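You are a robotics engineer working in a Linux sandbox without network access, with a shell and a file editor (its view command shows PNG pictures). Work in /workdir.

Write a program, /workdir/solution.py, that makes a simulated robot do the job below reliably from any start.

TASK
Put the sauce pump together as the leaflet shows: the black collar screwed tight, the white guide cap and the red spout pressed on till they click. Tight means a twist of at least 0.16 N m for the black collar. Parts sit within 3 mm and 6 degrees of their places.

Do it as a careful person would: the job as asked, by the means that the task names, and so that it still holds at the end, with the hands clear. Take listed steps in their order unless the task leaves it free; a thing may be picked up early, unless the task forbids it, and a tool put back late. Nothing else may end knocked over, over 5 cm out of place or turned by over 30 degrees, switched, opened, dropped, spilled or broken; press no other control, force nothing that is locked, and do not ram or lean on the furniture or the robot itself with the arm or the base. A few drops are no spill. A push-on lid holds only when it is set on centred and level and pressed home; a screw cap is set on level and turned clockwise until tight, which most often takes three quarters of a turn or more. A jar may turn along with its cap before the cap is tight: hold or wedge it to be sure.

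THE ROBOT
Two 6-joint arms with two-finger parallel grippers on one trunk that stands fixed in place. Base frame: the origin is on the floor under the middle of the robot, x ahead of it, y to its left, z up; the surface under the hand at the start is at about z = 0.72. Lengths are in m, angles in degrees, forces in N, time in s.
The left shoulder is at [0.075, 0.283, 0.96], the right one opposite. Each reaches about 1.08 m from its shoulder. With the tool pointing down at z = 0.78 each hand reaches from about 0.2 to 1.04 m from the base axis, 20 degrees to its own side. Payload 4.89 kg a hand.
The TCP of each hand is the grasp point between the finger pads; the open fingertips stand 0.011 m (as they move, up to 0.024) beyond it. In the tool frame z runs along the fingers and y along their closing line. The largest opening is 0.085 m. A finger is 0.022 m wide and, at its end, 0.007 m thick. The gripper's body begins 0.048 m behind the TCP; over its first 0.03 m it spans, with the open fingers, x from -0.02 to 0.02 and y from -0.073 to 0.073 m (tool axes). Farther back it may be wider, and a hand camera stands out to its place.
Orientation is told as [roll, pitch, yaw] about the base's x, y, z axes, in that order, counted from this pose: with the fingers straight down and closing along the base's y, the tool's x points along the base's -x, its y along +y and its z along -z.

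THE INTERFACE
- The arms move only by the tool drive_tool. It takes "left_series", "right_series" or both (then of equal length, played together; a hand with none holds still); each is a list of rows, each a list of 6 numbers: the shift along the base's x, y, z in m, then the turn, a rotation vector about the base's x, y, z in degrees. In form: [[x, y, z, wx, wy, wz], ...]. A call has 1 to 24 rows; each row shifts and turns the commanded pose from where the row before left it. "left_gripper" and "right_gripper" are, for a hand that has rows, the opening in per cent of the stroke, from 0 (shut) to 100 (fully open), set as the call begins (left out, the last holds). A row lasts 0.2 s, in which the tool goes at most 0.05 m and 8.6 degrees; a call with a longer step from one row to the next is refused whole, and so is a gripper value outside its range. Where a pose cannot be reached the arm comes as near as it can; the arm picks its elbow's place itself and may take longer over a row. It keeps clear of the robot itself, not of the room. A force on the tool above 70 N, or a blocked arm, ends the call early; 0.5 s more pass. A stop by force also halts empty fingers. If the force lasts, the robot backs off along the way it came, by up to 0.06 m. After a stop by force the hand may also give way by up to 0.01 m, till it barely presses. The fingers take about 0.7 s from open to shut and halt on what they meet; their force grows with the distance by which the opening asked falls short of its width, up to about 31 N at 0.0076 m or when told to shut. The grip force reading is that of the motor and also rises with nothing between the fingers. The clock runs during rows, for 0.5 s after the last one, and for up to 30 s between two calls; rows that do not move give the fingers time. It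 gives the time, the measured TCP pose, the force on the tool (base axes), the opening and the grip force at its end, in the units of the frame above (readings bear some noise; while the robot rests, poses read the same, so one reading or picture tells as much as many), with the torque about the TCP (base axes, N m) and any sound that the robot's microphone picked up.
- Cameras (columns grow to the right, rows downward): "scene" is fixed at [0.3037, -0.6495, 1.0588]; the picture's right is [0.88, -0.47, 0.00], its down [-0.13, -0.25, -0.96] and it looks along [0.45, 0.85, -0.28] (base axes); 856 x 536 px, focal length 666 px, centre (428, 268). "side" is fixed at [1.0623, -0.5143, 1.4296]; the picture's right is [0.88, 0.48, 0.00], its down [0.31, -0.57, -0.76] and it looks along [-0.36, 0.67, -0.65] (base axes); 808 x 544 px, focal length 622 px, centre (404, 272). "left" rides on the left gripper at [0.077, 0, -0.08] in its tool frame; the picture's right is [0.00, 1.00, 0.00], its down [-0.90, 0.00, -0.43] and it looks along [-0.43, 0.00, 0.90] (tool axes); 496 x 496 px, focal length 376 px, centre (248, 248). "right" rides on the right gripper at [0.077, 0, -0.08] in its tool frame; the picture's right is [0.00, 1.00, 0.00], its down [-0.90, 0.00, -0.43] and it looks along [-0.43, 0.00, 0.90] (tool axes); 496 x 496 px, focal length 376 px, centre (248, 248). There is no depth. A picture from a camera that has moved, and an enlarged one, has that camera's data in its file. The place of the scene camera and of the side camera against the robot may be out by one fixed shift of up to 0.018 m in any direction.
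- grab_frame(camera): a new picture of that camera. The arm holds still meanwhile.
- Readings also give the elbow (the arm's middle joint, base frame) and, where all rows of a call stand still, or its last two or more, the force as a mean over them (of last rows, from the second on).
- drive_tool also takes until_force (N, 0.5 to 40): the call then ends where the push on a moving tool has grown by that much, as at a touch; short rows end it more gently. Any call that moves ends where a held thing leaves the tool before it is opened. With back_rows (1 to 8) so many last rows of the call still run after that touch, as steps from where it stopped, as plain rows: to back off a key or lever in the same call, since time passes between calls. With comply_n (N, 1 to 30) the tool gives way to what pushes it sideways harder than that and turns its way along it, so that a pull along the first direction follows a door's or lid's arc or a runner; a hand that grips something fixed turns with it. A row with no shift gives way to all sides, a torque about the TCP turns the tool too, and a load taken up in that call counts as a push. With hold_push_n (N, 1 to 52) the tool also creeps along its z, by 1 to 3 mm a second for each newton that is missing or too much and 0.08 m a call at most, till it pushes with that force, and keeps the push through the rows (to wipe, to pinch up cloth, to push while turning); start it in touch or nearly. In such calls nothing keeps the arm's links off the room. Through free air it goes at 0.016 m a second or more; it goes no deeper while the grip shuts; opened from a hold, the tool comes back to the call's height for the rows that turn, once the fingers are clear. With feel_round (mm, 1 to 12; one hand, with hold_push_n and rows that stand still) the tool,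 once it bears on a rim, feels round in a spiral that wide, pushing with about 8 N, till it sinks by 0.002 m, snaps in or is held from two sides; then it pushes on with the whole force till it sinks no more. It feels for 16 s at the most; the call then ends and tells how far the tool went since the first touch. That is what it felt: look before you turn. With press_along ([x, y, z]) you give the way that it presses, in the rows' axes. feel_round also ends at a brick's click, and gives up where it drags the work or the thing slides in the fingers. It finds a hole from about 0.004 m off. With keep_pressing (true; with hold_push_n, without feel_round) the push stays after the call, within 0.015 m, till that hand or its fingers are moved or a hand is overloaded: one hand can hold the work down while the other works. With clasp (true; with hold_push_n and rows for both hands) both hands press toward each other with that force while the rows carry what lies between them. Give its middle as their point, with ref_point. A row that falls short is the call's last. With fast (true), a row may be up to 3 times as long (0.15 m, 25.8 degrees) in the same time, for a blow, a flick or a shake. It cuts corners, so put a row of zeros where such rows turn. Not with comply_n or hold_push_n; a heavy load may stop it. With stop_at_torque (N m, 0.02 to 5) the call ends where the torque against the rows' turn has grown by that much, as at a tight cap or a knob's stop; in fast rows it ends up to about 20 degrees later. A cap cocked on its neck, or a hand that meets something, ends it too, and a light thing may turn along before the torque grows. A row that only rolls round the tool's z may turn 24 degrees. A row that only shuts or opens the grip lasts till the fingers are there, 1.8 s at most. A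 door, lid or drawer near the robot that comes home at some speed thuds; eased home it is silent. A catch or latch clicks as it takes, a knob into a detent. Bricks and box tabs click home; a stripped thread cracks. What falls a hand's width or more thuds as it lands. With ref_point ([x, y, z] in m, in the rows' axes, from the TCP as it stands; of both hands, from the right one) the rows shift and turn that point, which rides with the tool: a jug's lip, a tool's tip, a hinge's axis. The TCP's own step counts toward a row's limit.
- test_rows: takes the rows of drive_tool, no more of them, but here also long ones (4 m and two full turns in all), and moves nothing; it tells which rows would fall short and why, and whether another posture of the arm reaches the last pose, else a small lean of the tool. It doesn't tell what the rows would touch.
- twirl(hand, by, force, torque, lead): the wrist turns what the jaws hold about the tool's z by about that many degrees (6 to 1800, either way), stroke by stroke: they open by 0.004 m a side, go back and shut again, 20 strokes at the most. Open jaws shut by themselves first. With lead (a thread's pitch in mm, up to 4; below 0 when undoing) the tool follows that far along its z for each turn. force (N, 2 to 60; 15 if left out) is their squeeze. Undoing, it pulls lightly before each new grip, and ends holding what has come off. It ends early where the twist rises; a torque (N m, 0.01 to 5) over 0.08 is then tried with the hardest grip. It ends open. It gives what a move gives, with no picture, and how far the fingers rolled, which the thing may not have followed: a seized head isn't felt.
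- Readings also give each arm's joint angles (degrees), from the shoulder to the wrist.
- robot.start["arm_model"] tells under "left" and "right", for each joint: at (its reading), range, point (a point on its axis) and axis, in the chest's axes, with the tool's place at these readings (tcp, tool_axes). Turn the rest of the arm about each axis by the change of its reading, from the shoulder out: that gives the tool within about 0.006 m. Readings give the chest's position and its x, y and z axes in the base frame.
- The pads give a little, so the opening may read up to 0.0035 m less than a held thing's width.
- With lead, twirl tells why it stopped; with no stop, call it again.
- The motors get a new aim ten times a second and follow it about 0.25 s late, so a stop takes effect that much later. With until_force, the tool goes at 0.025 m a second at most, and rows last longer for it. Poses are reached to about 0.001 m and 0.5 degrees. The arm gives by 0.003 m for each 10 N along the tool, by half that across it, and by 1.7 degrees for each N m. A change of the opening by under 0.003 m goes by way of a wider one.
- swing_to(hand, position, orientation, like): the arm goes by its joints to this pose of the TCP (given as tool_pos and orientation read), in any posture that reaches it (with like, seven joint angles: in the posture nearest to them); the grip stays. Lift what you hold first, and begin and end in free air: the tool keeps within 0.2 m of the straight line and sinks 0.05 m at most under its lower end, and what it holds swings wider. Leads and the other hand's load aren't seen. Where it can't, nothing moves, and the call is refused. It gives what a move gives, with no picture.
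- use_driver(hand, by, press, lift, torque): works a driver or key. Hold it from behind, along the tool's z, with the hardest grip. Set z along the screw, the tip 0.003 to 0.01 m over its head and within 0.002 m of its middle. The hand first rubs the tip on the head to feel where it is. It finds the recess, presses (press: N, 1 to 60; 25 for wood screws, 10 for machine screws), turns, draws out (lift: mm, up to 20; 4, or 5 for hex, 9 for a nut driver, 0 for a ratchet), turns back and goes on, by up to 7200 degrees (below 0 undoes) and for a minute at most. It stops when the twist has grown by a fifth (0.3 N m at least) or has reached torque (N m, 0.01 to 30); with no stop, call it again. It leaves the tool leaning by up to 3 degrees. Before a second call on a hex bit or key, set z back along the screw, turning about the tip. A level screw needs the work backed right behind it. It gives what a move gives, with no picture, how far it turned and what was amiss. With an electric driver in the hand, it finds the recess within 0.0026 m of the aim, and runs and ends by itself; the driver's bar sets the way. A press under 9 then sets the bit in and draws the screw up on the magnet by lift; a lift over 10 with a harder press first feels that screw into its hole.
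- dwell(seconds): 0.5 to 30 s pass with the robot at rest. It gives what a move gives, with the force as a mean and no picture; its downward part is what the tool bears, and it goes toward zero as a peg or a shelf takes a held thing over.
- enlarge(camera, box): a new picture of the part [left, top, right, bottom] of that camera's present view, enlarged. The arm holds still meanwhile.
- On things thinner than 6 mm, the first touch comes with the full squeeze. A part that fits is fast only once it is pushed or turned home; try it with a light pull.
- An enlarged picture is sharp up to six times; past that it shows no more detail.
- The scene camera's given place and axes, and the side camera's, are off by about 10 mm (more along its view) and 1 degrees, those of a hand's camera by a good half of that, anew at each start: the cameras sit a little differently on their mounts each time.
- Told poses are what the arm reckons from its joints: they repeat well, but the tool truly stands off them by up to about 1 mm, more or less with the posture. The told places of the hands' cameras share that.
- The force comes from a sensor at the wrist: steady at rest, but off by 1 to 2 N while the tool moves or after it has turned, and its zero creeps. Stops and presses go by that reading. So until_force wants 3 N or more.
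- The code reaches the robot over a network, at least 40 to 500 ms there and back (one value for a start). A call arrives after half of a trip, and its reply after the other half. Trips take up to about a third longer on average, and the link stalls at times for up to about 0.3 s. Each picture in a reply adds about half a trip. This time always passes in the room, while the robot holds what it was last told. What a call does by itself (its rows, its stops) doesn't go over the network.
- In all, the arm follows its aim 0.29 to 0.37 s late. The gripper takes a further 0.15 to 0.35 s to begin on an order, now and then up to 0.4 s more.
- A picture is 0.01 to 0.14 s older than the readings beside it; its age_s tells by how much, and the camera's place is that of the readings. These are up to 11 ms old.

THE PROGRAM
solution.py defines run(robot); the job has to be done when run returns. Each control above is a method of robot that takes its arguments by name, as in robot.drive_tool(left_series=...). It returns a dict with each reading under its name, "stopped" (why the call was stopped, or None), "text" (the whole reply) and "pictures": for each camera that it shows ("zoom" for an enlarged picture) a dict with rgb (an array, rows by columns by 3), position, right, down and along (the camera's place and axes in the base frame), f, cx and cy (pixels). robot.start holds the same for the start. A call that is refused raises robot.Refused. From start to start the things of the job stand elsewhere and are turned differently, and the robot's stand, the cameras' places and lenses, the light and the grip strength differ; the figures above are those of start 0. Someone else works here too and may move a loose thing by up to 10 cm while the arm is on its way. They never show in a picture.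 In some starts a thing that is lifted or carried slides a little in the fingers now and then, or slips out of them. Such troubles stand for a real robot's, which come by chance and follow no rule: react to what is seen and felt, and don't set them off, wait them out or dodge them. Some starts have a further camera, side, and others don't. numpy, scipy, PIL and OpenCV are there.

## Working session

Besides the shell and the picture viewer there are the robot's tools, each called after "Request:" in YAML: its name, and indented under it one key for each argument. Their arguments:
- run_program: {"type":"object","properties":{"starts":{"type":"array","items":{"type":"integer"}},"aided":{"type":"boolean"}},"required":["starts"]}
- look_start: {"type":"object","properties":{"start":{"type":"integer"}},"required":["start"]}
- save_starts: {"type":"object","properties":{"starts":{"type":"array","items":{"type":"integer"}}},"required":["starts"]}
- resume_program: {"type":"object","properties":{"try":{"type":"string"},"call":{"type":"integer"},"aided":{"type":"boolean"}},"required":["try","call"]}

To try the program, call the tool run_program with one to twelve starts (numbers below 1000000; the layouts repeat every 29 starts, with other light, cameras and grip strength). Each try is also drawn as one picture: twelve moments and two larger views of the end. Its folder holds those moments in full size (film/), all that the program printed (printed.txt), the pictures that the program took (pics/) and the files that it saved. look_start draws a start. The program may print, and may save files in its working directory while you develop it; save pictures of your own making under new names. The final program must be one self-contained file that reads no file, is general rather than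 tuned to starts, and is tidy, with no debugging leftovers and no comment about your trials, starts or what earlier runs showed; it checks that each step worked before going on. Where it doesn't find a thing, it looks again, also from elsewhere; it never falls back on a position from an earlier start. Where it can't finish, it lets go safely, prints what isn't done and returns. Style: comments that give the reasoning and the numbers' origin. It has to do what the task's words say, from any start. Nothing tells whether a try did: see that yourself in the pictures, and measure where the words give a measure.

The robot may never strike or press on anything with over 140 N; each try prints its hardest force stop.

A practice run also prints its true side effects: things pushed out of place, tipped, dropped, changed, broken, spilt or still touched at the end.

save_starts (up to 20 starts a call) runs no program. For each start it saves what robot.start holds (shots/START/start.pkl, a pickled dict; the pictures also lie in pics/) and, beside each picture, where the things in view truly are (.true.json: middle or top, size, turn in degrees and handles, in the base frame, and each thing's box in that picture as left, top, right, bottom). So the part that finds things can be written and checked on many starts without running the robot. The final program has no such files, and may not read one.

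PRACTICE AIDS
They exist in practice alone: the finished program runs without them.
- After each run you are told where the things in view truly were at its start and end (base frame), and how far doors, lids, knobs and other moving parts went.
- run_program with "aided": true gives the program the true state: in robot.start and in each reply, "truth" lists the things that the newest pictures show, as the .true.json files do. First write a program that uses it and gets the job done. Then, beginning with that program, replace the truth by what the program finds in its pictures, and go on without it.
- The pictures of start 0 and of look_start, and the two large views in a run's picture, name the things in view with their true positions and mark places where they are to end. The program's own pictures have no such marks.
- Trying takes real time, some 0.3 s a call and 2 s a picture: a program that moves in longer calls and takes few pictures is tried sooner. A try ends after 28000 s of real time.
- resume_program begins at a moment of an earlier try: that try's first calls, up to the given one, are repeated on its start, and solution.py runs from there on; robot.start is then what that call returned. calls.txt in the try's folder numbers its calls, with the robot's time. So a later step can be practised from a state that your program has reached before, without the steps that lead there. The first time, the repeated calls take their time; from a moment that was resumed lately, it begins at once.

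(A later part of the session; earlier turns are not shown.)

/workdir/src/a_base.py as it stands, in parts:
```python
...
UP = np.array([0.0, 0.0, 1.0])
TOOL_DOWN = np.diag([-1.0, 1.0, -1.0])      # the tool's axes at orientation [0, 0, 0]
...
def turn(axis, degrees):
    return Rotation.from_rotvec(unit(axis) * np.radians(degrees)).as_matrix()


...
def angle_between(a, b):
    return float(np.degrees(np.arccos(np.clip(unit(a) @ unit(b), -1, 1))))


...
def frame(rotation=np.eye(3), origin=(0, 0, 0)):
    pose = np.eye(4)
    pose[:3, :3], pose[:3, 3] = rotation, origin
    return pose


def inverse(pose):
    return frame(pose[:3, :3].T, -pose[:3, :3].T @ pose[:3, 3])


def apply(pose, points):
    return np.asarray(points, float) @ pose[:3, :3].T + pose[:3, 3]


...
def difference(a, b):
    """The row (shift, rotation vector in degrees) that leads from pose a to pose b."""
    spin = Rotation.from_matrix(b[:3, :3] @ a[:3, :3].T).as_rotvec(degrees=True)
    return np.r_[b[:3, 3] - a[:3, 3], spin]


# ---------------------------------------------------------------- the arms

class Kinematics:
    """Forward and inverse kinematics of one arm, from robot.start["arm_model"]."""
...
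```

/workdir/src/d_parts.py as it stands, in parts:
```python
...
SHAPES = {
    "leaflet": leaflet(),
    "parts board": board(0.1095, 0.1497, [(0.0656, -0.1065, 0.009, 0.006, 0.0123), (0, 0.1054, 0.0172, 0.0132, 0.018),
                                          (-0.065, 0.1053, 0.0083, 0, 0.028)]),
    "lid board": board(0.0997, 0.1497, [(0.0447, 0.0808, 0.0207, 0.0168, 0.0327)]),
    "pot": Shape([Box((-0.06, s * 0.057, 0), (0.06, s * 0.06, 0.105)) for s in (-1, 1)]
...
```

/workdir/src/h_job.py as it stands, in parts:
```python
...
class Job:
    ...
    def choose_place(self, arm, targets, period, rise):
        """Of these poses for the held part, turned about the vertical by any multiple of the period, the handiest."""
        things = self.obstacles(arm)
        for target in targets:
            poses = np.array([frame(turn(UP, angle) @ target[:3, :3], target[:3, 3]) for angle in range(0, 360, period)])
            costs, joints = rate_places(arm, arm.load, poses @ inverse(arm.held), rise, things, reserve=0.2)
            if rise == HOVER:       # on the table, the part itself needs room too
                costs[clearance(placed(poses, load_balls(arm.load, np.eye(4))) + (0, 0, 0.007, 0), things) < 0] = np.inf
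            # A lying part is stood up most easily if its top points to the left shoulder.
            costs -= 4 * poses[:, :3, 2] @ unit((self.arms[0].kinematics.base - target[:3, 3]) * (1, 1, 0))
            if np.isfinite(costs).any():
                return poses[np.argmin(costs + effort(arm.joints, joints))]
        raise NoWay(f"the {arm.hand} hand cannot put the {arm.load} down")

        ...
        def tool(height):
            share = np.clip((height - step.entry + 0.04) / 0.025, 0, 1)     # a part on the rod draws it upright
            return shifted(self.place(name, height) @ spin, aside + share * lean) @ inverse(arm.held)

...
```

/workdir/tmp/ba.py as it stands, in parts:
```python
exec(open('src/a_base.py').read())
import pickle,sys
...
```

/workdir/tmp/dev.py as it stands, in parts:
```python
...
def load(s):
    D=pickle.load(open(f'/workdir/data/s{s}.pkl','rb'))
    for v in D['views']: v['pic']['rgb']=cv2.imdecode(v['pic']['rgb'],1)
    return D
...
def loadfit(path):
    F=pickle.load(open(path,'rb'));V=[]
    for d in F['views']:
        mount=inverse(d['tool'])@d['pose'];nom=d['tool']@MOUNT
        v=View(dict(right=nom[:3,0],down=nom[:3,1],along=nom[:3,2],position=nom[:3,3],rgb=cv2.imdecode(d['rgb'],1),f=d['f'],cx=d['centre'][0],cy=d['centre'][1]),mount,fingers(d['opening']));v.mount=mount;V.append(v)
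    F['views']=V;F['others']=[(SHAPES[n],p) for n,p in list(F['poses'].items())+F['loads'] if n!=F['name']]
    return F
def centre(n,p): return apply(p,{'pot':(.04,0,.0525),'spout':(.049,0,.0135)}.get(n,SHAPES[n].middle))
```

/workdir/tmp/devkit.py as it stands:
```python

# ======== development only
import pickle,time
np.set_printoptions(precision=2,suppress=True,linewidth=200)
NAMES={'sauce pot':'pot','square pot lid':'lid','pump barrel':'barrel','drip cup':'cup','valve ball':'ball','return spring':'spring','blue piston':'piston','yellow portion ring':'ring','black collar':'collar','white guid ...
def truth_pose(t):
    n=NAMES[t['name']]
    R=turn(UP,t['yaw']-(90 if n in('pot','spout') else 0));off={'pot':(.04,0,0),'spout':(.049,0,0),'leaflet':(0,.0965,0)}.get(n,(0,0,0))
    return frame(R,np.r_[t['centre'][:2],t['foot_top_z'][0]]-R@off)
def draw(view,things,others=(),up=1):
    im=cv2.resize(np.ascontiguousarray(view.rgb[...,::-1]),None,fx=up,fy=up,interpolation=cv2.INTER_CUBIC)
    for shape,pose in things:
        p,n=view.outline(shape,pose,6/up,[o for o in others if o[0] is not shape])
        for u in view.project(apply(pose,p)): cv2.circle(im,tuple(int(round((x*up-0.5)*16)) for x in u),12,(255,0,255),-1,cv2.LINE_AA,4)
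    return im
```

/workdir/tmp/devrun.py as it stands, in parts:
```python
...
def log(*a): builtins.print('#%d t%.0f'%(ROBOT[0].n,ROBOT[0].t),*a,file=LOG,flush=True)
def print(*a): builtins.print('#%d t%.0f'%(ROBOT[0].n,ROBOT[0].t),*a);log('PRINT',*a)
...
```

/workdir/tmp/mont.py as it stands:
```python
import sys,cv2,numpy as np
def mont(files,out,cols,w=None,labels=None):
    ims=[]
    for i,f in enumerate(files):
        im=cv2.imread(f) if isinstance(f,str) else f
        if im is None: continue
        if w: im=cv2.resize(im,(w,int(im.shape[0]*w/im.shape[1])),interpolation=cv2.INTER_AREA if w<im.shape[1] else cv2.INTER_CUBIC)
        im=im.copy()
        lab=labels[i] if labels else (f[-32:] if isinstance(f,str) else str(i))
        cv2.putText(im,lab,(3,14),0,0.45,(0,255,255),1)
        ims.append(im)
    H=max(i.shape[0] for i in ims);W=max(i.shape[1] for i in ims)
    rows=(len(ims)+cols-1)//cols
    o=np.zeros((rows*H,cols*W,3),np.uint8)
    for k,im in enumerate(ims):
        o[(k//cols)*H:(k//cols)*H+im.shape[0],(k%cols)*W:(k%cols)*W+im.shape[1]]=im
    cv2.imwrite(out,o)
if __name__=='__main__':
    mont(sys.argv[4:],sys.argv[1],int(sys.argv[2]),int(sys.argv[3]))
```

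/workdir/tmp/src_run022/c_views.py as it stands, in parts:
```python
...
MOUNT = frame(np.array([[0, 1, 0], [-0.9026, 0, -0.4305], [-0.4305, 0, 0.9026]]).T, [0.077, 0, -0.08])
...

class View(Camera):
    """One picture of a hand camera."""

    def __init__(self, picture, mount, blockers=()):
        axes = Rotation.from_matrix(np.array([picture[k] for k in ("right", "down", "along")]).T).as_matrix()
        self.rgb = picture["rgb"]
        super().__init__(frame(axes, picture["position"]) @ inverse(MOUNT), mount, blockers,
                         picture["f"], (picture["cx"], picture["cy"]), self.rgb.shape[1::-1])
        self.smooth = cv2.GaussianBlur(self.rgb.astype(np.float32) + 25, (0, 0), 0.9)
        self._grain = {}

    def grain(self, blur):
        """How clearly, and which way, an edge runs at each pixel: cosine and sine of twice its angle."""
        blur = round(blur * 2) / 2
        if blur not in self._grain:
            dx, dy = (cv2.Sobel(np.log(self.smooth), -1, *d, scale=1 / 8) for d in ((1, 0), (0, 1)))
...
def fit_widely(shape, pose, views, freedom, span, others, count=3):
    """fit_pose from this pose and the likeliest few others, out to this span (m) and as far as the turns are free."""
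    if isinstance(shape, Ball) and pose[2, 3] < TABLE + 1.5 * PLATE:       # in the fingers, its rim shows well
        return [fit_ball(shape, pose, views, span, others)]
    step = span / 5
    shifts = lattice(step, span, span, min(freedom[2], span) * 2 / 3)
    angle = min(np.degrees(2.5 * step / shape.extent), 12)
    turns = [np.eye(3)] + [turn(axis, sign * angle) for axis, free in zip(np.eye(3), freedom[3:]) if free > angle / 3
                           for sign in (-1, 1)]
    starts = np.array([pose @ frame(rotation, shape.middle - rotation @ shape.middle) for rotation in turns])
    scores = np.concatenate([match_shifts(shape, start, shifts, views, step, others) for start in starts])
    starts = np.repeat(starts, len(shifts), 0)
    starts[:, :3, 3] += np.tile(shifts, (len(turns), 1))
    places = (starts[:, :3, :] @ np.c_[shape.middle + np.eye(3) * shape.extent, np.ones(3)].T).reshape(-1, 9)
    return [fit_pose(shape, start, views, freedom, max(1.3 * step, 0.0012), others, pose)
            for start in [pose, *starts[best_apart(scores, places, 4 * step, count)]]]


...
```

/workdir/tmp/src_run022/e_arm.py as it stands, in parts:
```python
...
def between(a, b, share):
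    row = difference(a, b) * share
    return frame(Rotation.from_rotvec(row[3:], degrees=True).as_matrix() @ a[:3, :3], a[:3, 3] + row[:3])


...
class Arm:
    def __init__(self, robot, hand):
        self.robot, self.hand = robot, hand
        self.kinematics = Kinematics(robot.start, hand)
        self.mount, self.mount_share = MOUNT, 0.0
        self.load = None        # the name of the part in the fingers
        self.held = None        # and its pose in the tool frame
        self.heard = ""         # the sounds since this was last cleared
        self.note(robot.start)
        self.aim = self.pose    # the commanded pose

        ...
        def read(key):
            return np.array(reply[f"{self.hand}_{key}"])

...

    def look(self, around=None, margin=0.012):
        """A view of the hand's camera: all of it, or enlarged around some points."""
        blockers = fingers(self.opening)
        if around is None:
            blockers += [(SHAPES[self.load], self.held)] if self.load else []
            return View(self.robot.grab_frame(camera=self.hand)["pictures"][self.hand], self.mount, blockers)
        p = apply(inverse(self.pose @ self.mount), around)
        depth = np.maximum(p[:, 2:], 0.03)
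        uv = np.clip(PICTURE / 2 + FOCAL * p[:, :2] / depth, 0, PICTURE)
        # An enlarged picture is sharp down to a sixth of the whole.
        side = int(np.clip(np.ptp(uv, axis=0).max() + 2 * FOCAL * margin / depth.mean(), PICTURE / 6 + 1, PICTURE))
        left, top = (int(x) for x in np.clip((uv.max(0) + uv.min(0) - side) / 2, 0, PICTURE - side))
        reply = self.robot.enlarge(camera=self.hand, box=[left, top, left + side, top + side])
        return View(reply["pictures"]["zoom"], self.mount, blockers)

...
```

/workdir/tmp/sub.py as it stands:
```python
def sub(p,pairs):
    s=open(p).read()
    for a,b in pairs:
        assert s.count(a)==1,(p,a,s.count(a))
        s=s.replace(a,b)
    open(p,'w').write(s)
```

View /workdir/tmp/o.png

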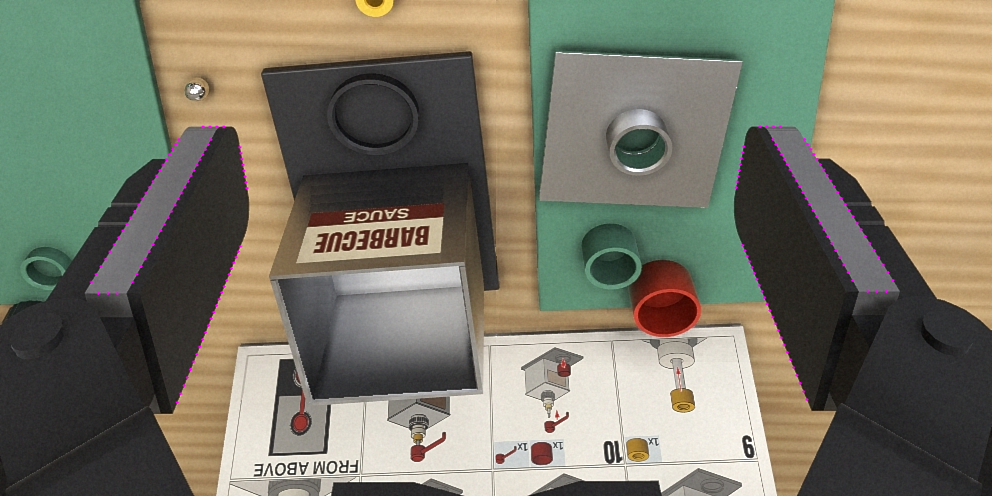

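```bash
cd /workdir; export OMP_NUM_THREADS=1 OPENBLAS_NUM_THREADS=1; cat > tmp/t32.py <<'E'
exec(open('tmp/dev.py').read())
d='runs/024_start32'
for k in(1,3,4,9,11,12,14):
    F=loadfit(d+'/f%03d.pkl'%k);n=F['name']
    for v in F['views']:
        p,s=max(fit_widely(SHAPES[n],F['found'],[v],[.01,.01,.01,3,3,3],.01,F['others']),key=lambda x:x[1])
        e=centre(n,p)-F['truth']['centre']
        print(k,n,'%.2f'%s,'err',e*1e3,'in tool',v.tool[:3,:3].T@e*1e3,'in cam',v.pose[:3,:3].T@e*1e3,'dist %.3f'%np.linalg.norm(p[:3,3]-v.eye),'tool x',v.tool[:3,0],'tilt %.1f'%angle_between(p[:3,2],UP))
E
python3 tmp/t32.py; sed -n '/#94 t319/,/#101 t336/p' runs/024_start32/log.txt | cut -c1-200
```

```text
1 lid 0.90 err [ 4.21 -2.54 -4.1 ] in tool [-3.67  1.41  5.05] in cam [1.34 1.1  6.16] dist 0.280 tool x [-0.47  0.88 -0.13] tilt 0.3
1 lid 0.90 err [-2.06 -2.5  -4.78] in tool [-2.55  0.63  5.15] in cam [0.56 0.05 5.75] dist 0.283 tool x [ 0.5   0.86 -0.13] tilt 0.1
3 lid 0.85 err [-0.85 -1.79 -5.07] in tool [-1.86  0.78  5.06] in cam [ 0.72 -0.54  5.37] dist 0.205 tool x [0.75 0.67 0.01] tilt 0.1
4 lid 0.89 err [ 4.12 -2.56 -4.11] in tool [-3.65  1.32  5.03] in cam [1.25 1.09 6.13] dist 0.280 tool x [-0.47  0.88 -0.12] tilt 0.2
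4 lid 0.89 err [-2.13 -2.63 -4.97] in tool [-2.68  0.69  5.34] in cam [0.62 0.09 5.98] dist 0.282 tool x [ 0.5   0.86 -0.13] tilt 0.1
9 lid 0.89 err [ 3.16 -1.93 -4.56] in tool [-3.56  1.04  4.55] in cam [0.97 1.22 5.66] dist 0.204 tool x [-0.67  0.74  0.  ] tilt 0.2
11 lid 0.85 err [ 3.05 -2.19 -4.51] in tool [-3.73  0.27  4.53] in cam [0.2  1.38 5.7 ] dist 0.205 tool x [-0.77  0.64 -0.  ] tilt 6.2
12 lid 0.82 err [ 3.14 -3.38 -4.21] in tool [-3.55  0.97  5.05] in cam [0.9  0.99 6.1 ] dist 0.279 tool x [-0.27  0.95 -0.13] tilt 6.2
12 lid 0.77 err [ 4.58  1.51 -4.68] in tool [-3.57 -1.11  5.58] in cam [-1.18  0.77  6.57] dist 0.281 tool x [-0.67 -0.73 -0.13] tilt 5.9
14 lid 0.86 err [ 2.86 -2.1  -4.58] in tool [-3.54  0.14  4.59] in cam [0.07 1.18 5.67] dist 0.204 tool x [-0.78  0.63 -0.  ] tilt 6.2
#94 t319 FIT f009 pick lid share 0.87 moved [ 1.4 -1.9 -3.9  0.  -0.   0. ] at [778.1 404.1 723.3] ERR [ 3.1 -1.9 -4.2] tilt 0 true 0 yaw -0.2 0.3s
#95 t321     drive l 1  [0.7783, 0.4043, 0.8043] F [0.2, 2.0, 2.6] T [-0.23, 0.0, 0.03] o 0.0584 
#96 t324     drive l 10 {'until_force': 5} [0.7781, 0.4044, 0.7591] F [-0.6, 0.1, 0.6] T [0.01, -0.07, 0.02] o 0.0584 
#97 t327     drive l 1 {'left_gripper': 40.0} [0.7781, 0.4039, 0.7619] F [-2.0, 0.3, 8.2] T [-0.23, 0.5, -0.19] o 0.0404 
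#98 t328     drive l 3  [0.7782, 0.4042, 0.7791] F [-0.9, 0.3, -2.9] T [-0.02, -0.12, 0.0] o 0.0404 
#99 t332     drive l 9  [0.8861, 0.2258, 0.9193] F [-0.3, 0.3, -3.4] T [-0.07, -0.04, 0.01] o 0.0404 
#100 t334     drive l 1 {'left_gripper': 58.8} [0.8864, 0.2262, 0.9184] F [-0.8, -0.5, -0.2] T [0.06, -0.1, -0.01] o 0.0504 
#101 t336     dwell l 0 {'seconds': 1} [0.8864, 0.2262, 0.9185] F [-0.3, -0.2, -0.5] T [0.02, -0.04, 0.01] o 0.0504 
```

```bash
cd /workdir; export OMP_NUM_THREADS=1 OPENBLAS_NUM_THREADS=1; cat runs/024_start32/pics/000_left.json; echo; cat runs/024_start32/pics/001_zoom.json; echo; cat > tmp/t33.py <<'E'
exec(open('tmp/dev.py').read())
import re
for d in sorted(glob.glob('runs/02[24]_start*')):
    L=open(d+'/log.txt').read()
    out=[]
    # parked->first outlook
    m=re.search(r'#6 t\d+ +drive l .*?\} \[([^\]]*)\]',L)
    st=pickle.load(open(sorted(glob.glob(d+'/state_lid*.pkl'),key=len)[0],'rb'))
    fs=sorted(glob.glob(d+'/pics/*_right.json'))
    for f in fs[1:5]:
        j=json.load(open(f));ax=Rotation.from_matrix(np.array([j[k] for k in('right','down','along')]).T).as_matrix()
        t=frame(ax,j['position'])@inverse(MOUNT)
    r=difference(st['arms'][1]['pose'],t)*[1e3,1e3,1e3,1,1,1]
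    j=json.load(open(sorted(glob.glob(d+'/pics/*_left.json'))[1]));ax=Rotation.from_matrix(np.array([j[k] for k in('right','down','along')]).T).as_matrix()
    t=frame(ax,j['position'])@inverse(MOUNT)
    print(d[5:],'right',r.round(1),'left',((t[:3,3]-np.array(eval(m.group(1))))*1e3).round(1) if m else None)
E
python3 tmp/t33.py
```

```text
{"position": [0.4731, 0.304, 1.1481], "right": [-0.0004, 1.0, 0.0], "down": [0.9014, 0.0004, 0.433], "along": [0.433, 0.0002, -0.9014], "f": 376.0, "cx": 248.0, "cy": 248.0, "age_s": 0.039}
{"position": [0.4731, 0.3041, 1.1481], "right": [-0.0004, 1.0, -0.0002], "down": [0.9014, 0.0004, 0.4331], "along": [0.4331, 0.0, -0.9014], "f": 751.9, "cx": 496.0, "cy": 0.0, "age_s": 0.046}
022_start10 right [-0.5 -0.4  0.1  0.2  0.  -0. ] left [-0.4  0.4 -0.2]
022_start12 right [0.3 0.2 0.5 0.1 0.1 0. ] left None
022_start13 right [-0.6 -0.3  0.2  0.1  0.   0. ] left [ 0.4  0.4 -0.2]
022_start15 right [ 0.3 -0.4  0.3 -0.1  0.   0. ] left [-0.  -0.5 -0.4]
022_start16 right [ 0.4 -0.   0.  -0.  -0.  -0. ] left [ 0.1 -0.  -0.4]
022_start17 right [-0.3  0.3 -0.3 -0.  -0.1 -0. ] left [ 0.4 -0.  -0.1]
022_start18 right [-0.4  0.1 -0.3  0.1  0.1 -0. ] left [ 0.   0.6 -0.2]
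022_start31 right [ 0.3  0.   0.   0.1 -0.  -0.1] left [ 0.4 -0.2 -0.5]
022_start43 right [-0.2  0.4  0.2  0.  -0.  -0. ] left [ 0.1  0.1 -0.2]
022_start6 right [ 0.3 -0.  -0.1  0.1  0.1  0. ] left [-0.1  0.1 -0.2]
022_start7 right [-1.   0.9 -3.4  0.  -0.1  0.1] left [ 0.2 -0.2  0. ]
022_start8 right [-0.5 -0.1  0.2  0.1 -0.   0. ] left [-0.1  0.3 -0.1]
024_start29 right [ 0.2  0.1 -0.   0.  -0.1  0. ] left [-0.  -0.3 -0.3]
024_start30 right [ 0.2  0.6  0.  -0.  -0.1 -0. ] left [ 0.  -0.4  0. ]
024_start32 right [ 30.5 -29.6  -0.2  -0.3   0.1  -3. ] left [ 1.2  1.3 -5.7]
024_start34 right [-0.8 -0.   0.4  0.  -0.  -0. ] left [ 0.3  0.6 -0.2]
024_start35 right [ 0.4  0.2 -0.1  0.1 -0.1 -0.1] left [ 0.2 -0.5 -0.5]
024_start37 right [ 0.3  0.3 -0.1  0.   0.   0. ] left [ 0.1 -0.5 -0. ]
024_start39 right [ 29.9 -26.    0.    0.1   0.1  -3.2] left [-0.4 -0.3  0.2]
024_start41 right [-0.2  0.2 -0.2  0.1 -0.1 -0. ] left [-0.1 -0.3  0.3]
024_start42 right [-0.5  0.   0.1 -0.   0.1 -0.1] left [ 0.2  0.3 -0.3]
024_start44 right [ 28.5 -25.5   0.1  -0.2   0.2  -3. ] left [-0.1 -0.  -0.1]
024_start46 right [-0.4  0.3 -0.   0.  -0.  -0.1] left [ 0.4  0.4 -0.3]
024_start48 right [ 31.4 -28.3  -0.5   0.1  -0.   -3.1] left [-0.3  0.  -0.1]
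```

```bash
cd /workdir; export OMP_NUM_THREADS=1 OPENBLAS_NUM_THREADS=1; cat > tmp/t34.py <<'E'
exec(open('tmp/dev.py').read())
for s in sorted(os.listdir('shots'),key=int):
    S=pickle.load(open(f'shots/{s}/start.pkl','rb'));o=[]
    for h in('left','right'):
        j=S['pictures'][h];ax=Rotation.from_matrix(np.array([j[k] for k in('right','down','along')]).T).as_matrix()
        t=frame(Rotation.from_euler('xyz',S[h+'_orientation'],degrees=True).as_matrix()@TOOL_DOWN,S[h+'_tool_pos'])
        m=inverse(t)@frame(ax,j['position'])
        o+=[(difference(MOUNT,m)*[1e3,1e3,1e3,1,1,1]).round(2),j['f'],j['rgb'].shape[:2],j['cx']]
    print(s,*o)
print([k for k in S])
E
python3 tmp/t34.py; grep -n "enlarge\|grab_frame" tmp/collect.py | head
```

```text
0 [-0.1  -0.4   0.4   0.02  0.03 -0.03] 376.0 (496, 496) 248.0 [-0.1   0.5   0.2  -0.02  0.03 -0.01] 376.0 (496, 496) 248.0
1 [ 2.1   0.54  1.2   0.02 -0.04  0.07] 376.0 (496, 496) 248.0 [-0.2  -0.7  -0.1   0.05 -0.1   0.04] 376.0 (496, 496) 248.0
2 [-0.1   0.1   0.1   0.02  0.12  0.  ] 376.0 (496, 496) 248.0 [ 0.1   0.   -0.3   0.04  0.06  0.01] 376.0 (496, 496) 248.0
3 [-0.4   0.3   0.1   0.08  0.03 -0.05] 376.0 (496, 496) 248.0 [ 0.1   0.3  -0.3   0.01  0.04 -0.06] 376.0 (496, 496) 248.0
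4 [ 0.   -0.6   0.2  -0.04  0.02 -0.01] 376.0 (496, 496) 248.0 [-0.36  0.    0.03 -0.01 -0.03  0.02] 376.0 (496, 496) 248.0
5 [ 0.1  -0.1   0.3   0.03 -0.04 -0.12] 376.0 (496, 496) 248.0 [-0.4  -0.3  -0.1   0.06 -0.04 -0.1 ] 376.0 (496, 496) 248.0
6 [ 0.04 -0.09  0.13  0.02 -0.02 -0.07] 376.0 (496, 496) 248.0 [-0.4   0.1  -0.   -0.02 -0.01 -0.05] 376.0 (496, 496) 248.0
7 [ 0.1   0.   -0.1  -0.04 -0.05 -0.05] 376.0 (496, 496) 248.0 [-1.03 -0.3   2.67 -0.06 -0.03 -0.06] 376.0 (496, 496) 248.0
8 [-0.26  0.07  0.13 -0.07 -0.02 -0.01] 376.0 (496, 496) 248.0 [-0.    0.14 -0.1  -0.02 -0.01  0.01] 376.0 (496, 496) 248.0
9 [-0.2   0.    0.6   0.04 -0.03  0.02] 376.0 (496, 496) 248.0 [0.3  0.4  0.1  0.02 0.02 0.05] 376.0 (496, 496) 248.0
10 [-0.1   0.03  0.4  -0.08  0.08  0.05] 376.0 (496, 496) 248.0 [ 0.06 -0.5   0.17 -0.13  0.11 -0.01] 376.0 (496, 496) 248.0
11 [-0.3  -0.2   0.3   0.02 -0.13  0.09] 376.0 (496, 496) 248.0 [ 0.06  0.09  0.06  0.05 -0.15  0.08] 376.0 (496, 496) 248.0
12 [ 0.14 -0.2   0.23 -0.09 -0.    0.  ] 376.0 (496, 496) 248.0 [-0.4   0.   -0.1  -0.04 -0.02 -0.05] 376.0 (496, 496) 248.0
13 [-0.28  0.33  0.23 -0.05  0.11 -0.04] 376.0 (496, 496) 248.0 [ 0.2   0.2   0.1  -0.02  0.05 -0.07] 376.0 (496, 496) 248.0
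14 [-0.24  0.36  0.37  0.   -0.02 -0.09] 376.0 (496, 496) 248.0 [-0.4  -0.1  -0.1   0.07 -0.02 -0.07] 376.0 (496, 496) 248.0
15 [0.1  0.   0.2  0.06 0.04 0.03] 376.0 (496, 496) 248.0 [-0.5  -0.56 -0.    0.09  0.02  0.04] 376.0 (496, 496) 248.0
16 [ 0.4   0.    0.1   0.05 -0.04  0.  ] 376.0 (496, 496) 248.0 [-0.36 -0.3  -0.07  0.01 -0.08  0.01] 376.0 (496, 496) 248.0
17 [-0.4   0.04  0.2   0.07 -0.05  0.01] 376.0 (496, 496) 248.0 [-0.1   0.3  -0.1   0.07  0.01  0.01] 376.0 (496, 496) 248.0
18 [-0.4   0.    0.3  -0.02  0.07 -0.05] 376.0 (496, 496) 248.0 [-0.    0.2  -0.1  -0.09  0.02  0.02] 376.0 (496, 496) 248.0
19 [-0.    0.    0.2  -0.03  0.04 -0.05] 376.0 (496, 496) 248.0 [ 0.14 -0.17 -0.17  0.02  0.06 -0.06] 376.0 (496, 496) 248.0
['stopped', 'text', 't', 'left_tool_pos', 'left_orientation', 'left_ft_force', 'left_torque', 'left_opening', 'left_finger_force', 'left_joint angles', 'left_elbow', 'right_tool_pos', 'right_orientation', 'right_ft_force', 'right_torque', 'right_opening', 'right_finger_force', 'right_joint angles', 'right_elbow', 'chest position', 'chest axes', 'pictures', 'arm_model']
26:            pic=keep(h,'survey',r,robot.grab_frame(camera=h))
34:                    keep(h,n,r,robot.enlarge(camera=h,box=[int(u-w),int(v-w),int(u-w)+int(2*w),int(v-w)+int(2*w)]))
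40:                    for b in boxes: keep(h,'fingers',r,robot.enlarge(camera=h,box=b))
```

```bash
cd /workdir; export OMP_NUM_THREADS=1 OPENBLAS_NUM_THREADS=1; sed -n 1,45p tmp/collect.py; cat > tmp/t35.py <<'E'
exec(open('tmp/dev.py').read())
for s in(0,1,7):
    D=load(s);print(s,[k for k in D],[k for k in D['views'][0]])
E
python3 tmp/t35.py
```

```text
import pickle
def hand_pose(kin,position,lean,roll):
    az=bearing(np.array(position)-kin.base)
    return frame(turn(UP,az)@turn([0,1,0],-lean)@turn(UP,roll)@TOOL_DOWN,position)
S={'left':[((0.52,0.36,1.12),-10,35),((0.66,0.16,1.10),0,15),((0.80,0.42,1.10),-5,0),((0.94,0.46,1.08),35,-150),((0.92,0.16,1.08),35,150)],
   'right':[((0.40,0.0,1.12),-15,-40),((0.50,-0.22,1.10),-10,-25),((0.78,-0.18,1.10),0,-15),((0.70,-0.08,1.10),15,150),((0.90,-0.25,1.08),30,-150)]}
def run(robot):
    K={h:Kinematics(robot.start,h) for h in('left','right')}
    truth={t['name']:t for t in robot.start['truth']}
    out=[];seen={}
    def keep(h,kind,r,p):
        for t in p.get('truth',[]): truth.setdefault(t['name'],t)
        pic=dict(list(p['pictures'].values())[0])
        pic['rgb']=cv2.imencode('.png',pic['rgb'])[1]
        out.append(dict(hand=h,kind=kind,pic=pic,pos=r[h+'_tool_pos'],ori=r[h+'_orientation'],opening=r[h+'_opening'],q=r[h+'_joint angles']))
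        return pic
    for i in range(5):
        for h in S:
            T=hand_pose(K[h],*S[h][i]);q=K[h].solve(T)[0]
            try:
                robot.swing_to(hand=h,position=T[:3,3].tolist(),orientation=Rotation.from_matrix(T[:3,:3]@TOOL_DOWN).as_euler('xyz',degrees=True).tolist(),like=[float(x) for x in np.insert(q,2,0)])
            except robot.Refused as e: print(h,i,e)
        r=robot.dwell(seconds=0.5)
        for h in S:
            pic=keep(h,'survey',r,robot.grab_frame(camera=h))
            for n,t in truth.items():
                if 'size' not in t or 'board' in n or n=='leaflet' or seen.get((n,h),0)>=2: continue
                c=np.array([pic['right'],pic['down'],pic['along']])@(np.array(t['centre'])-pic['position'])
                u,v=248+376*c[:2]/c[2]; w=max(42,376*(max(t['size'])*0.6+0.025)/c[2])
                m=376*max(t['size'])*0.5/c[2]+8
                if m<u<496-m and m<v<496-m and (v<315-m or abs(u-248)<135-m):
                    u,v=np.clip([u,v],w,496-w)
                    keep(h,n,r,robot.enlarge(camera=h,box=[int(u-w),int(v-w),int(u-w)+int(2*w),int(v-w)+int(2*w)]))
                    seen[n,h]=seen.get((n,h),0)+1
        if i==2:
            for g,boxes in ((100,([0,248,248,496],[248,248,496,496])),(30,([124,248,372,496],))):
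                if g<100: r=robot.drive_tool(left_series=[[0]*6]*4,right_series=[[0]*6]*4,left_gripper=g,right_gripper=g)
                for h in S:
                    for b in boxes: keep(h,'fingers',r,robot.enlarge(camera=h,box=b))
            robot.drive_tool(left_series=[[0]*6]*2,right_series=[[0]*6]*2,left_gripper=100,right_gripper=100)
    pickle.dump(dict(views=out,truth=truth),open('data.pkl','wb'))
0 ['views', 'truth'] ['hand', 'kind', 'pic', 'pos', 'ori', 'opening', 'q']
1 ['views', 'truth'] ['hand', 'kind', 'pic', 'pos', 'ori', 'opening', 'q']
7 ['views', 'truth'] ['hand', 'kind', 'pic', 'pos', 'ori', 'opening', 'q']
```

```bash
cd /workdir; export OMP_NUM_THREADS=1 OPENBLAS_NUM_THREADS=1; cat > tmp/t35.py <<'E'
exec(open('tmp/dev.py').read())
def cam(j): return frame(Rotation.from_matrix(np.array([j[k] for k in('right','down','along')]).T).as_matrix(),j['position'])
for s in range(20):
    D=load(s)
    for h in('left','right'):
        V=[v for v in D['views'] if v['hand']==h and v['kind']=='survey']
        M=np.array([difference(MOUNT,inverse(frame(Rotation.from_euler('xyz',v['ori'],degrees=True).as_matrix()@TOOL_DOWN,v['pos']))@cam(v['pic']))*[1e3,1e3,1e3,1,1,1] for v in V])
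        if s in(0,1,7) or np.abs(M.mean(0)[:3]).max()>.5: print(s,h,M.mean(0),M.std(0),'true mount',difference(MOUNT,MOUNTS[s,h])*[1e3,1e3,1e3,1,1,1])
D=load(0)
for v in D['views'][:14]: print(v['hand'],v['kind'],v['pos'],[round(float(x),4) for x in v['pic']['position']])
E
python3 tmp/t35.py; grep "drive l\|dwell l" runs/024_start48/log.txt | sed -n '20,24p;60,66p' | cut -c1-150
```

```text
0 left [-0.26 -0.18  0.21 -0.02  0.02 -0.03] [0.22 0.28 0.16 0.03 0.06 0.03] true mount [ 0.9  -1.26  7.12 -0.01  0.32 -0.04]
0 right [-0.08  0.01 -0.2   0.03  0.02 -0.05] [0.44 0.25 0.18 0.05 0.05 0.02] true mount [-2.08  5.85  0.57  0.23  0.06 -0.27]
1 left [1.74 0.15 0.99 0.02 0.   0.04] [0.16 0.18 0.16 0.06 0.08 0.02] true mount [-9.72 -2.56  4.48  0.25  0.32  0.61]
1 right [ 0.01 -0.03 -0.13 -0.   -0.    0.05] [0.18 0.4  0.17 0.03 0.08 0.02] true mount [-0.17  0.85 -2.05 -0.05  0.13  0.17]
7 left [-0.18  0.04  0.17  0.01  0.    0.01] [0.2  0.08 0.13 0.09 0.04 0.03] true mount [-0.85 -2.28  2.05  0.06  0.28 -0.2 ]
7 right [-1.29  0.05  2.74 -0.02  0.02  0.01] [0.19 0.18 0.21 0.05 0.06 0.03] true mount [  5.85  -5.89 -12.13   0.1    0.22  -0.06]
left survey [0.5197, 0.3602, 1.12] [0.4667, 0.3225, 1.2095]
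left square pot lid [0.5197, 0.3602, 1.12] [0.4667, 0.3225, 1.2095]
right survey [0.3999, 0.0004, 1.1201] [0.339, 0.0035, 1.2129]
right return spring [0.3999, 0.0004, 1.1201] [0.339, 0.0035, 1.2128]
right white guide cap [0.3999, 0.0004, 1.1201] [0.339, 0.0035, 1.2129]
left survey [0.6597, 0.16, 1.0997] [0.5837, 0.1712, 1.1797]
left sauce pot [0.6597, 0.16, 1.0997] [0.5837, 0.1712, 1.1797]
left valve ball [0.6597, 0.16, 1.0997] [0.5837, 0.1712, 1.1797]
left yellow portion ring [0.6597, 0.16, 1.0997] [0.5837, 0.1712, 1.1797]
left white guide cap [0.6597, 0.16, 1.0997] [0.5837, 0.1712, 1.1797]
right survey [0.5002, -0.2192, 1.0998] [0.4371, -0.2117, 1.1907]
right return spring [0.5002, -0.2192, 1.0998] [0.4371, -0.2117, 1.1907]
right blue piston [0.5002, -0.2192, 1.0998] [0.4371, -0.2117, 1.1907]
right black collar [0.5002, -0.2192, 1.0998] [0.4371, -0.2117, 1.1907]
#43 t125     drive l 10 {'left_gripper': 100.0} [0.4904, 0.3874, 1.1201] F [-0.5, 0.6, -1.5] T [-0.07, -0.04, 0.01] o 0.0851 
#45 t128     drive l 9 {'left_gripper': 100.0} [0.6303, 0.1871, 1.1008] F [-1.8, -0.9, -2.8] T [0.09, -0.24, 0.02] o 0.0851 
#47 t132     drive l 10 {'left_gripper': 100.0} [0.7709, 0.4476, 1.0999] F [-1.7, -1.1, -2.2] T [0.15, -0.23, 0.01] o 0.0851 
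#49 t136     drive l 19 {'left_gripper': 100.0} [0.9119, 0.4877, 1.0809] F [-5.8, -3.3, -7.5] T [0.31, -1.36, 0.24] o 0.0851 
#51 t142     drive l 24 {'left_gripper': 100.0} [0.9134, 0.3197, 1.0832] F [0.4, -2.2, 0.1] T [0.19, 0.09, 0.18] o 0.0851 
#114 t314     drive l 1 {'left_gripper': 52.9} [0.4902, -0.1727, 0.7504] F [-0.1, 0.0, 0.2] T [0.0, -0.02, 0.01] o 0.054 
#115 t316     drive l 3  [0.49, -0.1724, 0.7705] F [0.1, 0.1, -0.6] T [-0.01, 0.03, -0.01] o 0.054 
#116 t320     drive l 13  [0.6078, 0.1381, 0.9476] F [0.0, -0.1, 0.0] T [0.0, -0.01, -0.01] o 0.054 
#119 t323     drive l 1  [0.6216, 0.145, 0.9464] F [-0.1, 0.0, -0.1] T [-0.02, -0.02, 0.0] o 0.054 
#120 t324     drive l 4 {'until_force': 6} [0.6212, 0.1439, 0.9347] F [-0.1, 0.1, 0.1] T [-0.02, -0.03, -0.01] o 0.054 
#121 t326     drive l 3 {'left_gripper': 71.8} [0.621, 0.144, 0.9221] F [0.3, 0.1, 0.2] T [0.0, 0.04, 0.0] o 0.0607 
#122 t328     dwell l 0 {'seconds': 1} [0.621, 0.144, 0.9222] F [0.3, 0.1, 0.4] T [-0.01, 0.05, 0.0] o 0.0607 
```

```bash
cd /workdir; export OMP_NUM_THREADS=1 OPENBLAS_NUM_THREADS=1; cat > tmp/t35.py <<'E'
exec(open('tmp/dev.py').read())
def cam(j): return frame(Rotation.from_matrix(np.array([j[k] for k in('right','down','along')]).T).as_matrix(),j['position'])
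S={'left':[((0.52,0.36,1.12),-10,35),((0.66,0.16,1.10),0,15),((0.80,0.42,1.10),-5,0),((0.94,0.46,1.08),35,-150),((0.92,0.16,1.08),35,150)],
   'right':[((0.40,0.0,1.12),-15,-40),((0.50,-0.22,1.10),-10,-25),((0.78,-0.18,1.10),0,-15),((0.70,-0.08,1.10),15,150),((0.90,-0.25,1.08),30,-150)]}
A=[];B=[]
for s in range(20):
    if s in(1,7): continue
    D=load(s)
    for h in('left','right'):
        V=[v for v in D['views'] if v['hand']==h and v['kind']=='survey']
        for v,c in zip(V,S[h]):
            A.append((np.array(v['pos'])-c[0])*1e3);B.append(((cam(v['pic'])@inverse(MOUNT))[:3,3]-c[0])*1e3)
A,B=np.array(A),np.array(B);ok=np.abs(A).max(1)<3;A,B=A[ok],B[ok]
print(len(A),'reading-cmd',A.mean(0),A.std(0),'picture-cmd',B.mean(0),B.std(0),'diff',(A-B).std(0))
E
python3 tmp/t35.py
```

```text
180 reading-cmd [-0.04  0.04 -0.  ] [0.26 0.33 0.25] picture-cmd [-0.    0.04 -0.09] [0.34 0.39 0.32] diff [0.28 0.24 0.23]
```

```bash
cd /workdir; python3 tmp/mont.py tmp/o.png 2 500 runs/024_start46/f045_spring.jpg runs/024_start46/film/11*.png runs/024_start46/f046_spring.jpg runs/024_start46/film/10*.png; cat tmp/mont.py
```

```text
import sys,cv2,numpy as np
def mont(files,out,cols,w=None,labels=None):
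    ims=[]
    for i,f in enumerate(files):
        im=cv2.imread(f) if isinstance(f,str) else f
        if im is None: continue
        if w: im=cv2.resize(im,(w,int(im.shape[0]*w/im.shape[1])),interpolation=cv2.INTER_AREA if w<im.shape[1] else cv2.INTER_CUBIC)
        im=im.copy()
        lab=labels[i] if labels else (f[-32:] if isinstance(f,str) else str(i))
        cv2.putText(im,lab,(3,14),0,0.45,(0,255,255),1)
        ims.append(im)
    H=max(i.shape[0] for i in ims);W=max(i.shape[1] for i in ims)
    rows=(len(ims)+cols-1)//cols
    o=np.zeros((rows*H,cols*W,3),np.uint8)
    for k,im in enumerate(ims):
        o[(k//cols)*H:(k//cols)*H+im.shape[0],(k%cols)*W:(k%cols)*W+im.shape[1]]=im
    cv2.imwrite(out,o)
if __name__=='__main__':
    mont(sys.argv[4:],sys.argv[1],int(sys.argv[2]),int(sys.argv[3]))
```

View /workdir/tmp/o.png

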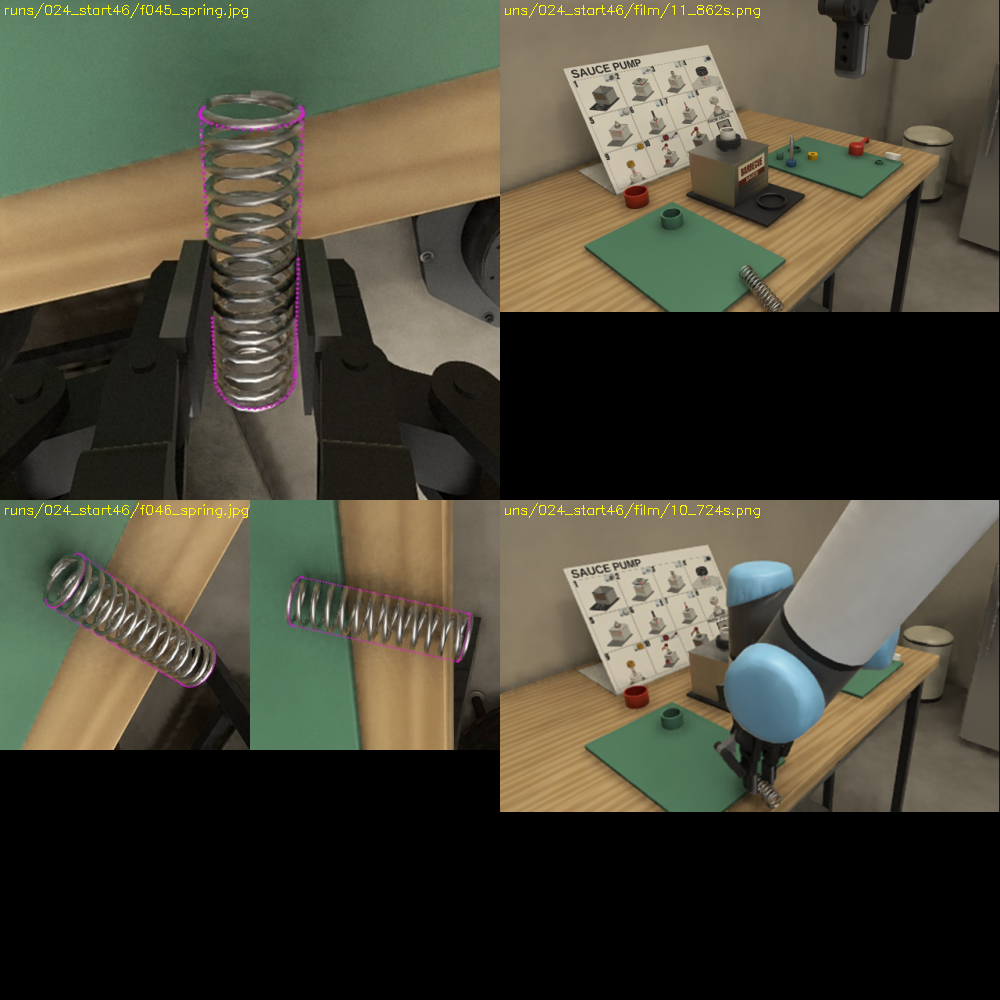

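```bash
cd /workdir; export OMP_NUM_THREADS=1 OPENBLAS_NUM_THREADS=1; cp -r src tmp/src_run024; cat tmp/sub.py; cat tmp/tp.py; cat tmp/devkit.py; cat > tmp/e1.py <<'E'
exec(open('tmp/sub.py').read())
sub('src/a_base.py',[('''

# ---------------------------------------------------------------- the arms''','''

def stepped(pose, row):
    return frame(Rotation.from_rotvec(row[3:], degrees=True).as_matrix() @ pose[:3, :3], pose[:3, 3] + row[:3])


def turned_about(point, axis, degrees):
    rotation = turn(axis, degrees)
    return frame(rotation, point - rotation @ point)


# ---------------------------------------------------------------- the arms''')])
sub('src/c_views.py',[('''class View(Camera):
    """One picture of a hand camera."""

    def __init__(self, picture, mount, blockers=()):
        axes = Rotation.from_matrix(np.array([picture[k] for k in ("right", "down", "along")]).T).as_matrix()
        self.rgb = picture["rgb"]
        super().__init__(frame(axes, picture["position"]) @ inverse(MOUNT), mount, blockers,
''','''def told_pose(picture):
    axes = Rotation.from_matrix(np.array([picture[k] for k in ("right", "down", "along")]).T).as_matrix()
    return frame(axes, picture["position"])


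class View(Camera):
    """One picture of a hand camera, which is told to sit at one place on the tool and truly sits at another."""

    def __init__(self, picture, mount, blockers=(), told_mount=MOUNT):
        self.rgb = picture["rgb"]
        super().__init__(told_pose(picture) @ inverse(told_mount), mount, blockers,
'''),
('''    turns = [np.eye(3)] + [turn(axis, sign * angle) for axis, free in zip(np.eye(3), freedom[3:]) if free > angle / 3
                           for sign in (-1, 1)]
    starts = np.array([pose @ frame(rotation, shape.middle - rotation @ shape.middle) for rotation in turns])
''','''    turns = [np.eye(4)] + [turned_about(shape.middle, axis, sign * angle)
                           for axis, free in zip(np.eye(3), freedom[3:]) if free > angle / 3 for sign in (-1, 1)]
    starts = pose @ np.array(turns)
''')])
sub('src/e_arm.py',[('''    row = difference(a, b) * share
    return frame(Rotation.from_rotvec(row[3:], degrees=True).as_matrix() @ a[:3, :3], a[:3, 3] + row[:3])
''','''    return stepped(a, difference(a, b) * share)
'''),
('''        self.load = None        # the name''','''        self.told = []          # how far from MOUNT each picture has told the camera to be
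        self.load = None        # the name'''),
('''    def look(self, around=None, margin=0.012):''','''    def view(self, picture, blockers):
        # A picture's own place is taken when the arm has settled, so it is better than the last reading.
        self.told.append(difference(MOUNT, inverse(self.pose) @ told_pose(picture)))
        return View(picture, self.mount, blockers, stepped(MOUNT, np.median(self.told, 0)))

    def look(self, around=None, margin=0.012):'''),
('''            return View(self.robot.grab_frame(camera=self.hand)["pictures"][self.hand], self.mount, blockers)''',
'''            return self.view(self.robot.grab_frame(camera=self.hand)["pictures"][self.hand], blockers)'''),
('''        return View(reply["pictures"]["zoom"], self.mount, blockers)''','''        return self.view(reply["pictures"]["zoom"], blockers)'''),
])
sub('src/h_job.py',[('''            poses = np.array([frame(turn(UP, angle) @ target[:3, :3], target[:3, 3]) for angle in range(0, 360, period)])
''','''            middle = apply(target, SHAPES[arm.load].middle * UP)
            poses = np.array([turned_about(middle, UP, angle) @ target for angle in range(0, 360, period)])
''')])
E
python3 tmp/e1.py
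```

```text
def sub(p,pairs):
    s=open(p).read()
    for a,b in pairs:
        assert s.count(a)==1,(p,a,s.count(a))
        s=s.replace(a,b)
    open(p,'w').write(s)
exec(open('tmp/dev.py').read())
class R: pass
def fake(s):
    r=R();r.start=pickle.load(open(f'/workdir/shots/{s}/start.pkl','rb'))
    job=Job(r);D=load(s);V=views(D,s,'survey')[:9];job.search=Search([V[0::2],V[1::2]]);job.table=job.search.table
    job.poses=pickle.load(open(f'data/p{s}.pkl','rb'));job.out=[]
    for n,tr in D['truth'].items():
        if NAMES.get(n)=='ball': job.poses['ball']=frame(origin=np.array(tr['centre'])-UP*.008)
        elif NAMES.get(n) in SHAPES and tr['tilt']==0: job.poses[NAMES[n]]=truth_pose(tr)
        elif NAMES.get(n) in SHAPES and tr['tilt']<45:
            n=NAMES[n];best=None;c=np.array(tr['centre'])
            for a in range(0,360,15):
                Rm=turn(heading(a),tr['tilt'])@turn(UP,tr['yaw']-(90 if n=='spout' else 0));p=frame(Rm,c-Rm@SHAPES[n].middle)
                g=clearance(np.c_[apply(p,SHAPES[n].corners),np.zeros(len(SHAPES[n].corners))],[(SHAPES[b],job.poses[b]) for b in('parts board','lid board','pot')])
                if best is None or g>best[0]: best=(g,p)
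            job.poses[n]=best[1]
    for arm in job.arms:
        def follow(poses,opening=None,arm=arm,**k):
            arm.aim=arm.pose=(poses or [arm.pose])[-1];arm.heard+='snap';arm.joints=arm.kinematics.solve(arm.pose)[0];arm.opening=opening or arm.opening;job.rows+=len(poses)
            if not np.isfinite(arm.joints).all(): job.out.append('UNREACHABLE');arm.joints=arm.kinematics.home
            return False
        def open_to(o,arm=arm): arm.opening=o if arm.opening<o else o+.008
        def look(*a,arm=arm):
            v=R();v.eye=apply(arm.pose,MOUNT[:3,3]);return v
        arm.follow,arm.open_to,arm.look=follow,open_to,look
        arm.twirl=lambda d,arm=arm:(d,True)
    job.fit=lambda name,pose,views,*a:(pose.copy(),1 if views else 0);job.rows=0
    def pick(name,plan,pick=job.pick):
        job.out.append('%s%s%.0f/%.0f '%('' if name==job.cur else name+'>',plan.arm.hand[0],angle_between(-plan.tool[:3,2],job.poses[name][:3,2]),plan.cost));pick(name,plan)
    job.pick=pick
    def set_down(arm,f=job.set_down):
        n=arm.load;f(arm);p=job.poses[n];job.poses[n]=shifted(p,UP*.008)
    job.set_down=set_down
    return job
if __name__=='__main__':
  for s in map(int,sys.argv[1:]):
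    job=fake(s);t=time.time()
    P,job.poses=job.poses,{}
    for arm in job.arms:
        for o in OUTLOOKS[arm.hand]:
            try: job.travel(arm,arm.facing(*o))
            except Trouble as e: job.out.append(f'outlook {o} {e}')
    job.poses=P;job.fixtures=[TRUNK,*job.search.room(P['leaflet'])];job.check=lambda n:(job.go_to_lookout(n),True)[1]
    if hasattr(job,'draw_pot_near'):
        job.drag=lambda arm,tool,shift:(job.out.append('DRAG%s '%(shift[:2]*1e3).round()),job.poses.__setitem__('pot',shifted(job.poses['pot'],shift)))
        job.draw_pot_near()
    for n in STEPS:
        job.out.append(n[:4]+':');job.cur=n;st=STEPS[n]
        try:
            job.fit_part(n);continue
        except Trouble as e:
            job.out.append('FAIL(%s)'%e);pose=job.place(n,st.home)
            for arm in job.arms: arm.load=None;arm.follow([arm.facing(PARK[arm.hand])])
        job.poses[n]=shifted(pose,-UP*(job.height(pose)-st.home));job.fitted.append(n)
    print(s,''.join(job.out),job.rows,'%.0fs'%(time.time()-t),flush=True)

# ======== development only
import pickle,time
np.set_printoptions(precision=2,suppress=True,linewidth=200)
NAMES={'sauce pot':'pot','square pot lid':'lid','pump barrel':'barrel','drip cup':'cup','valve ball':'ball','return spring':'spring','blue piston':'piston','yellow portion ring':'ring','black collar':'collar','white guide cap':'cap','red spout':'spout','pump parts board':'parts board','pot lid board':'lid board','leaflet':'leaflet'}
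def truth_pose(t):
    n=NAMES[t['name']]
    R=turn(UP,t['yaw']-(90 if n in('pot','spout') else 0));off={'pot':(.04,0,0),'spout':(.049,0,0),'leaflet':(0,.0965,0)}.get(n,(0,0,0))
    return frame(R,np.r_[t['centre'][:2],t['foot_top_z'][0]]-R@off)
def draw(view,things,others=(),up=1):
    im=cv2.resize(np.ascontiguousarray(view.rgb[...,::-1]),None,fx=up,fy=up,interpolation=cv2.INTER_CUBIC)
    for shape,pose in things:
        p,n=view.outline(shape,pose,6/up,[o for o in others if o[0] is not shape])
        for u in view.project(apply(pose,p)): cv2.circle(im,tuple(int(round((x*up-0.5)*16)) for x in u),12,(255,0,255),-1,cv2.LINE_AA,4)
    return im
```

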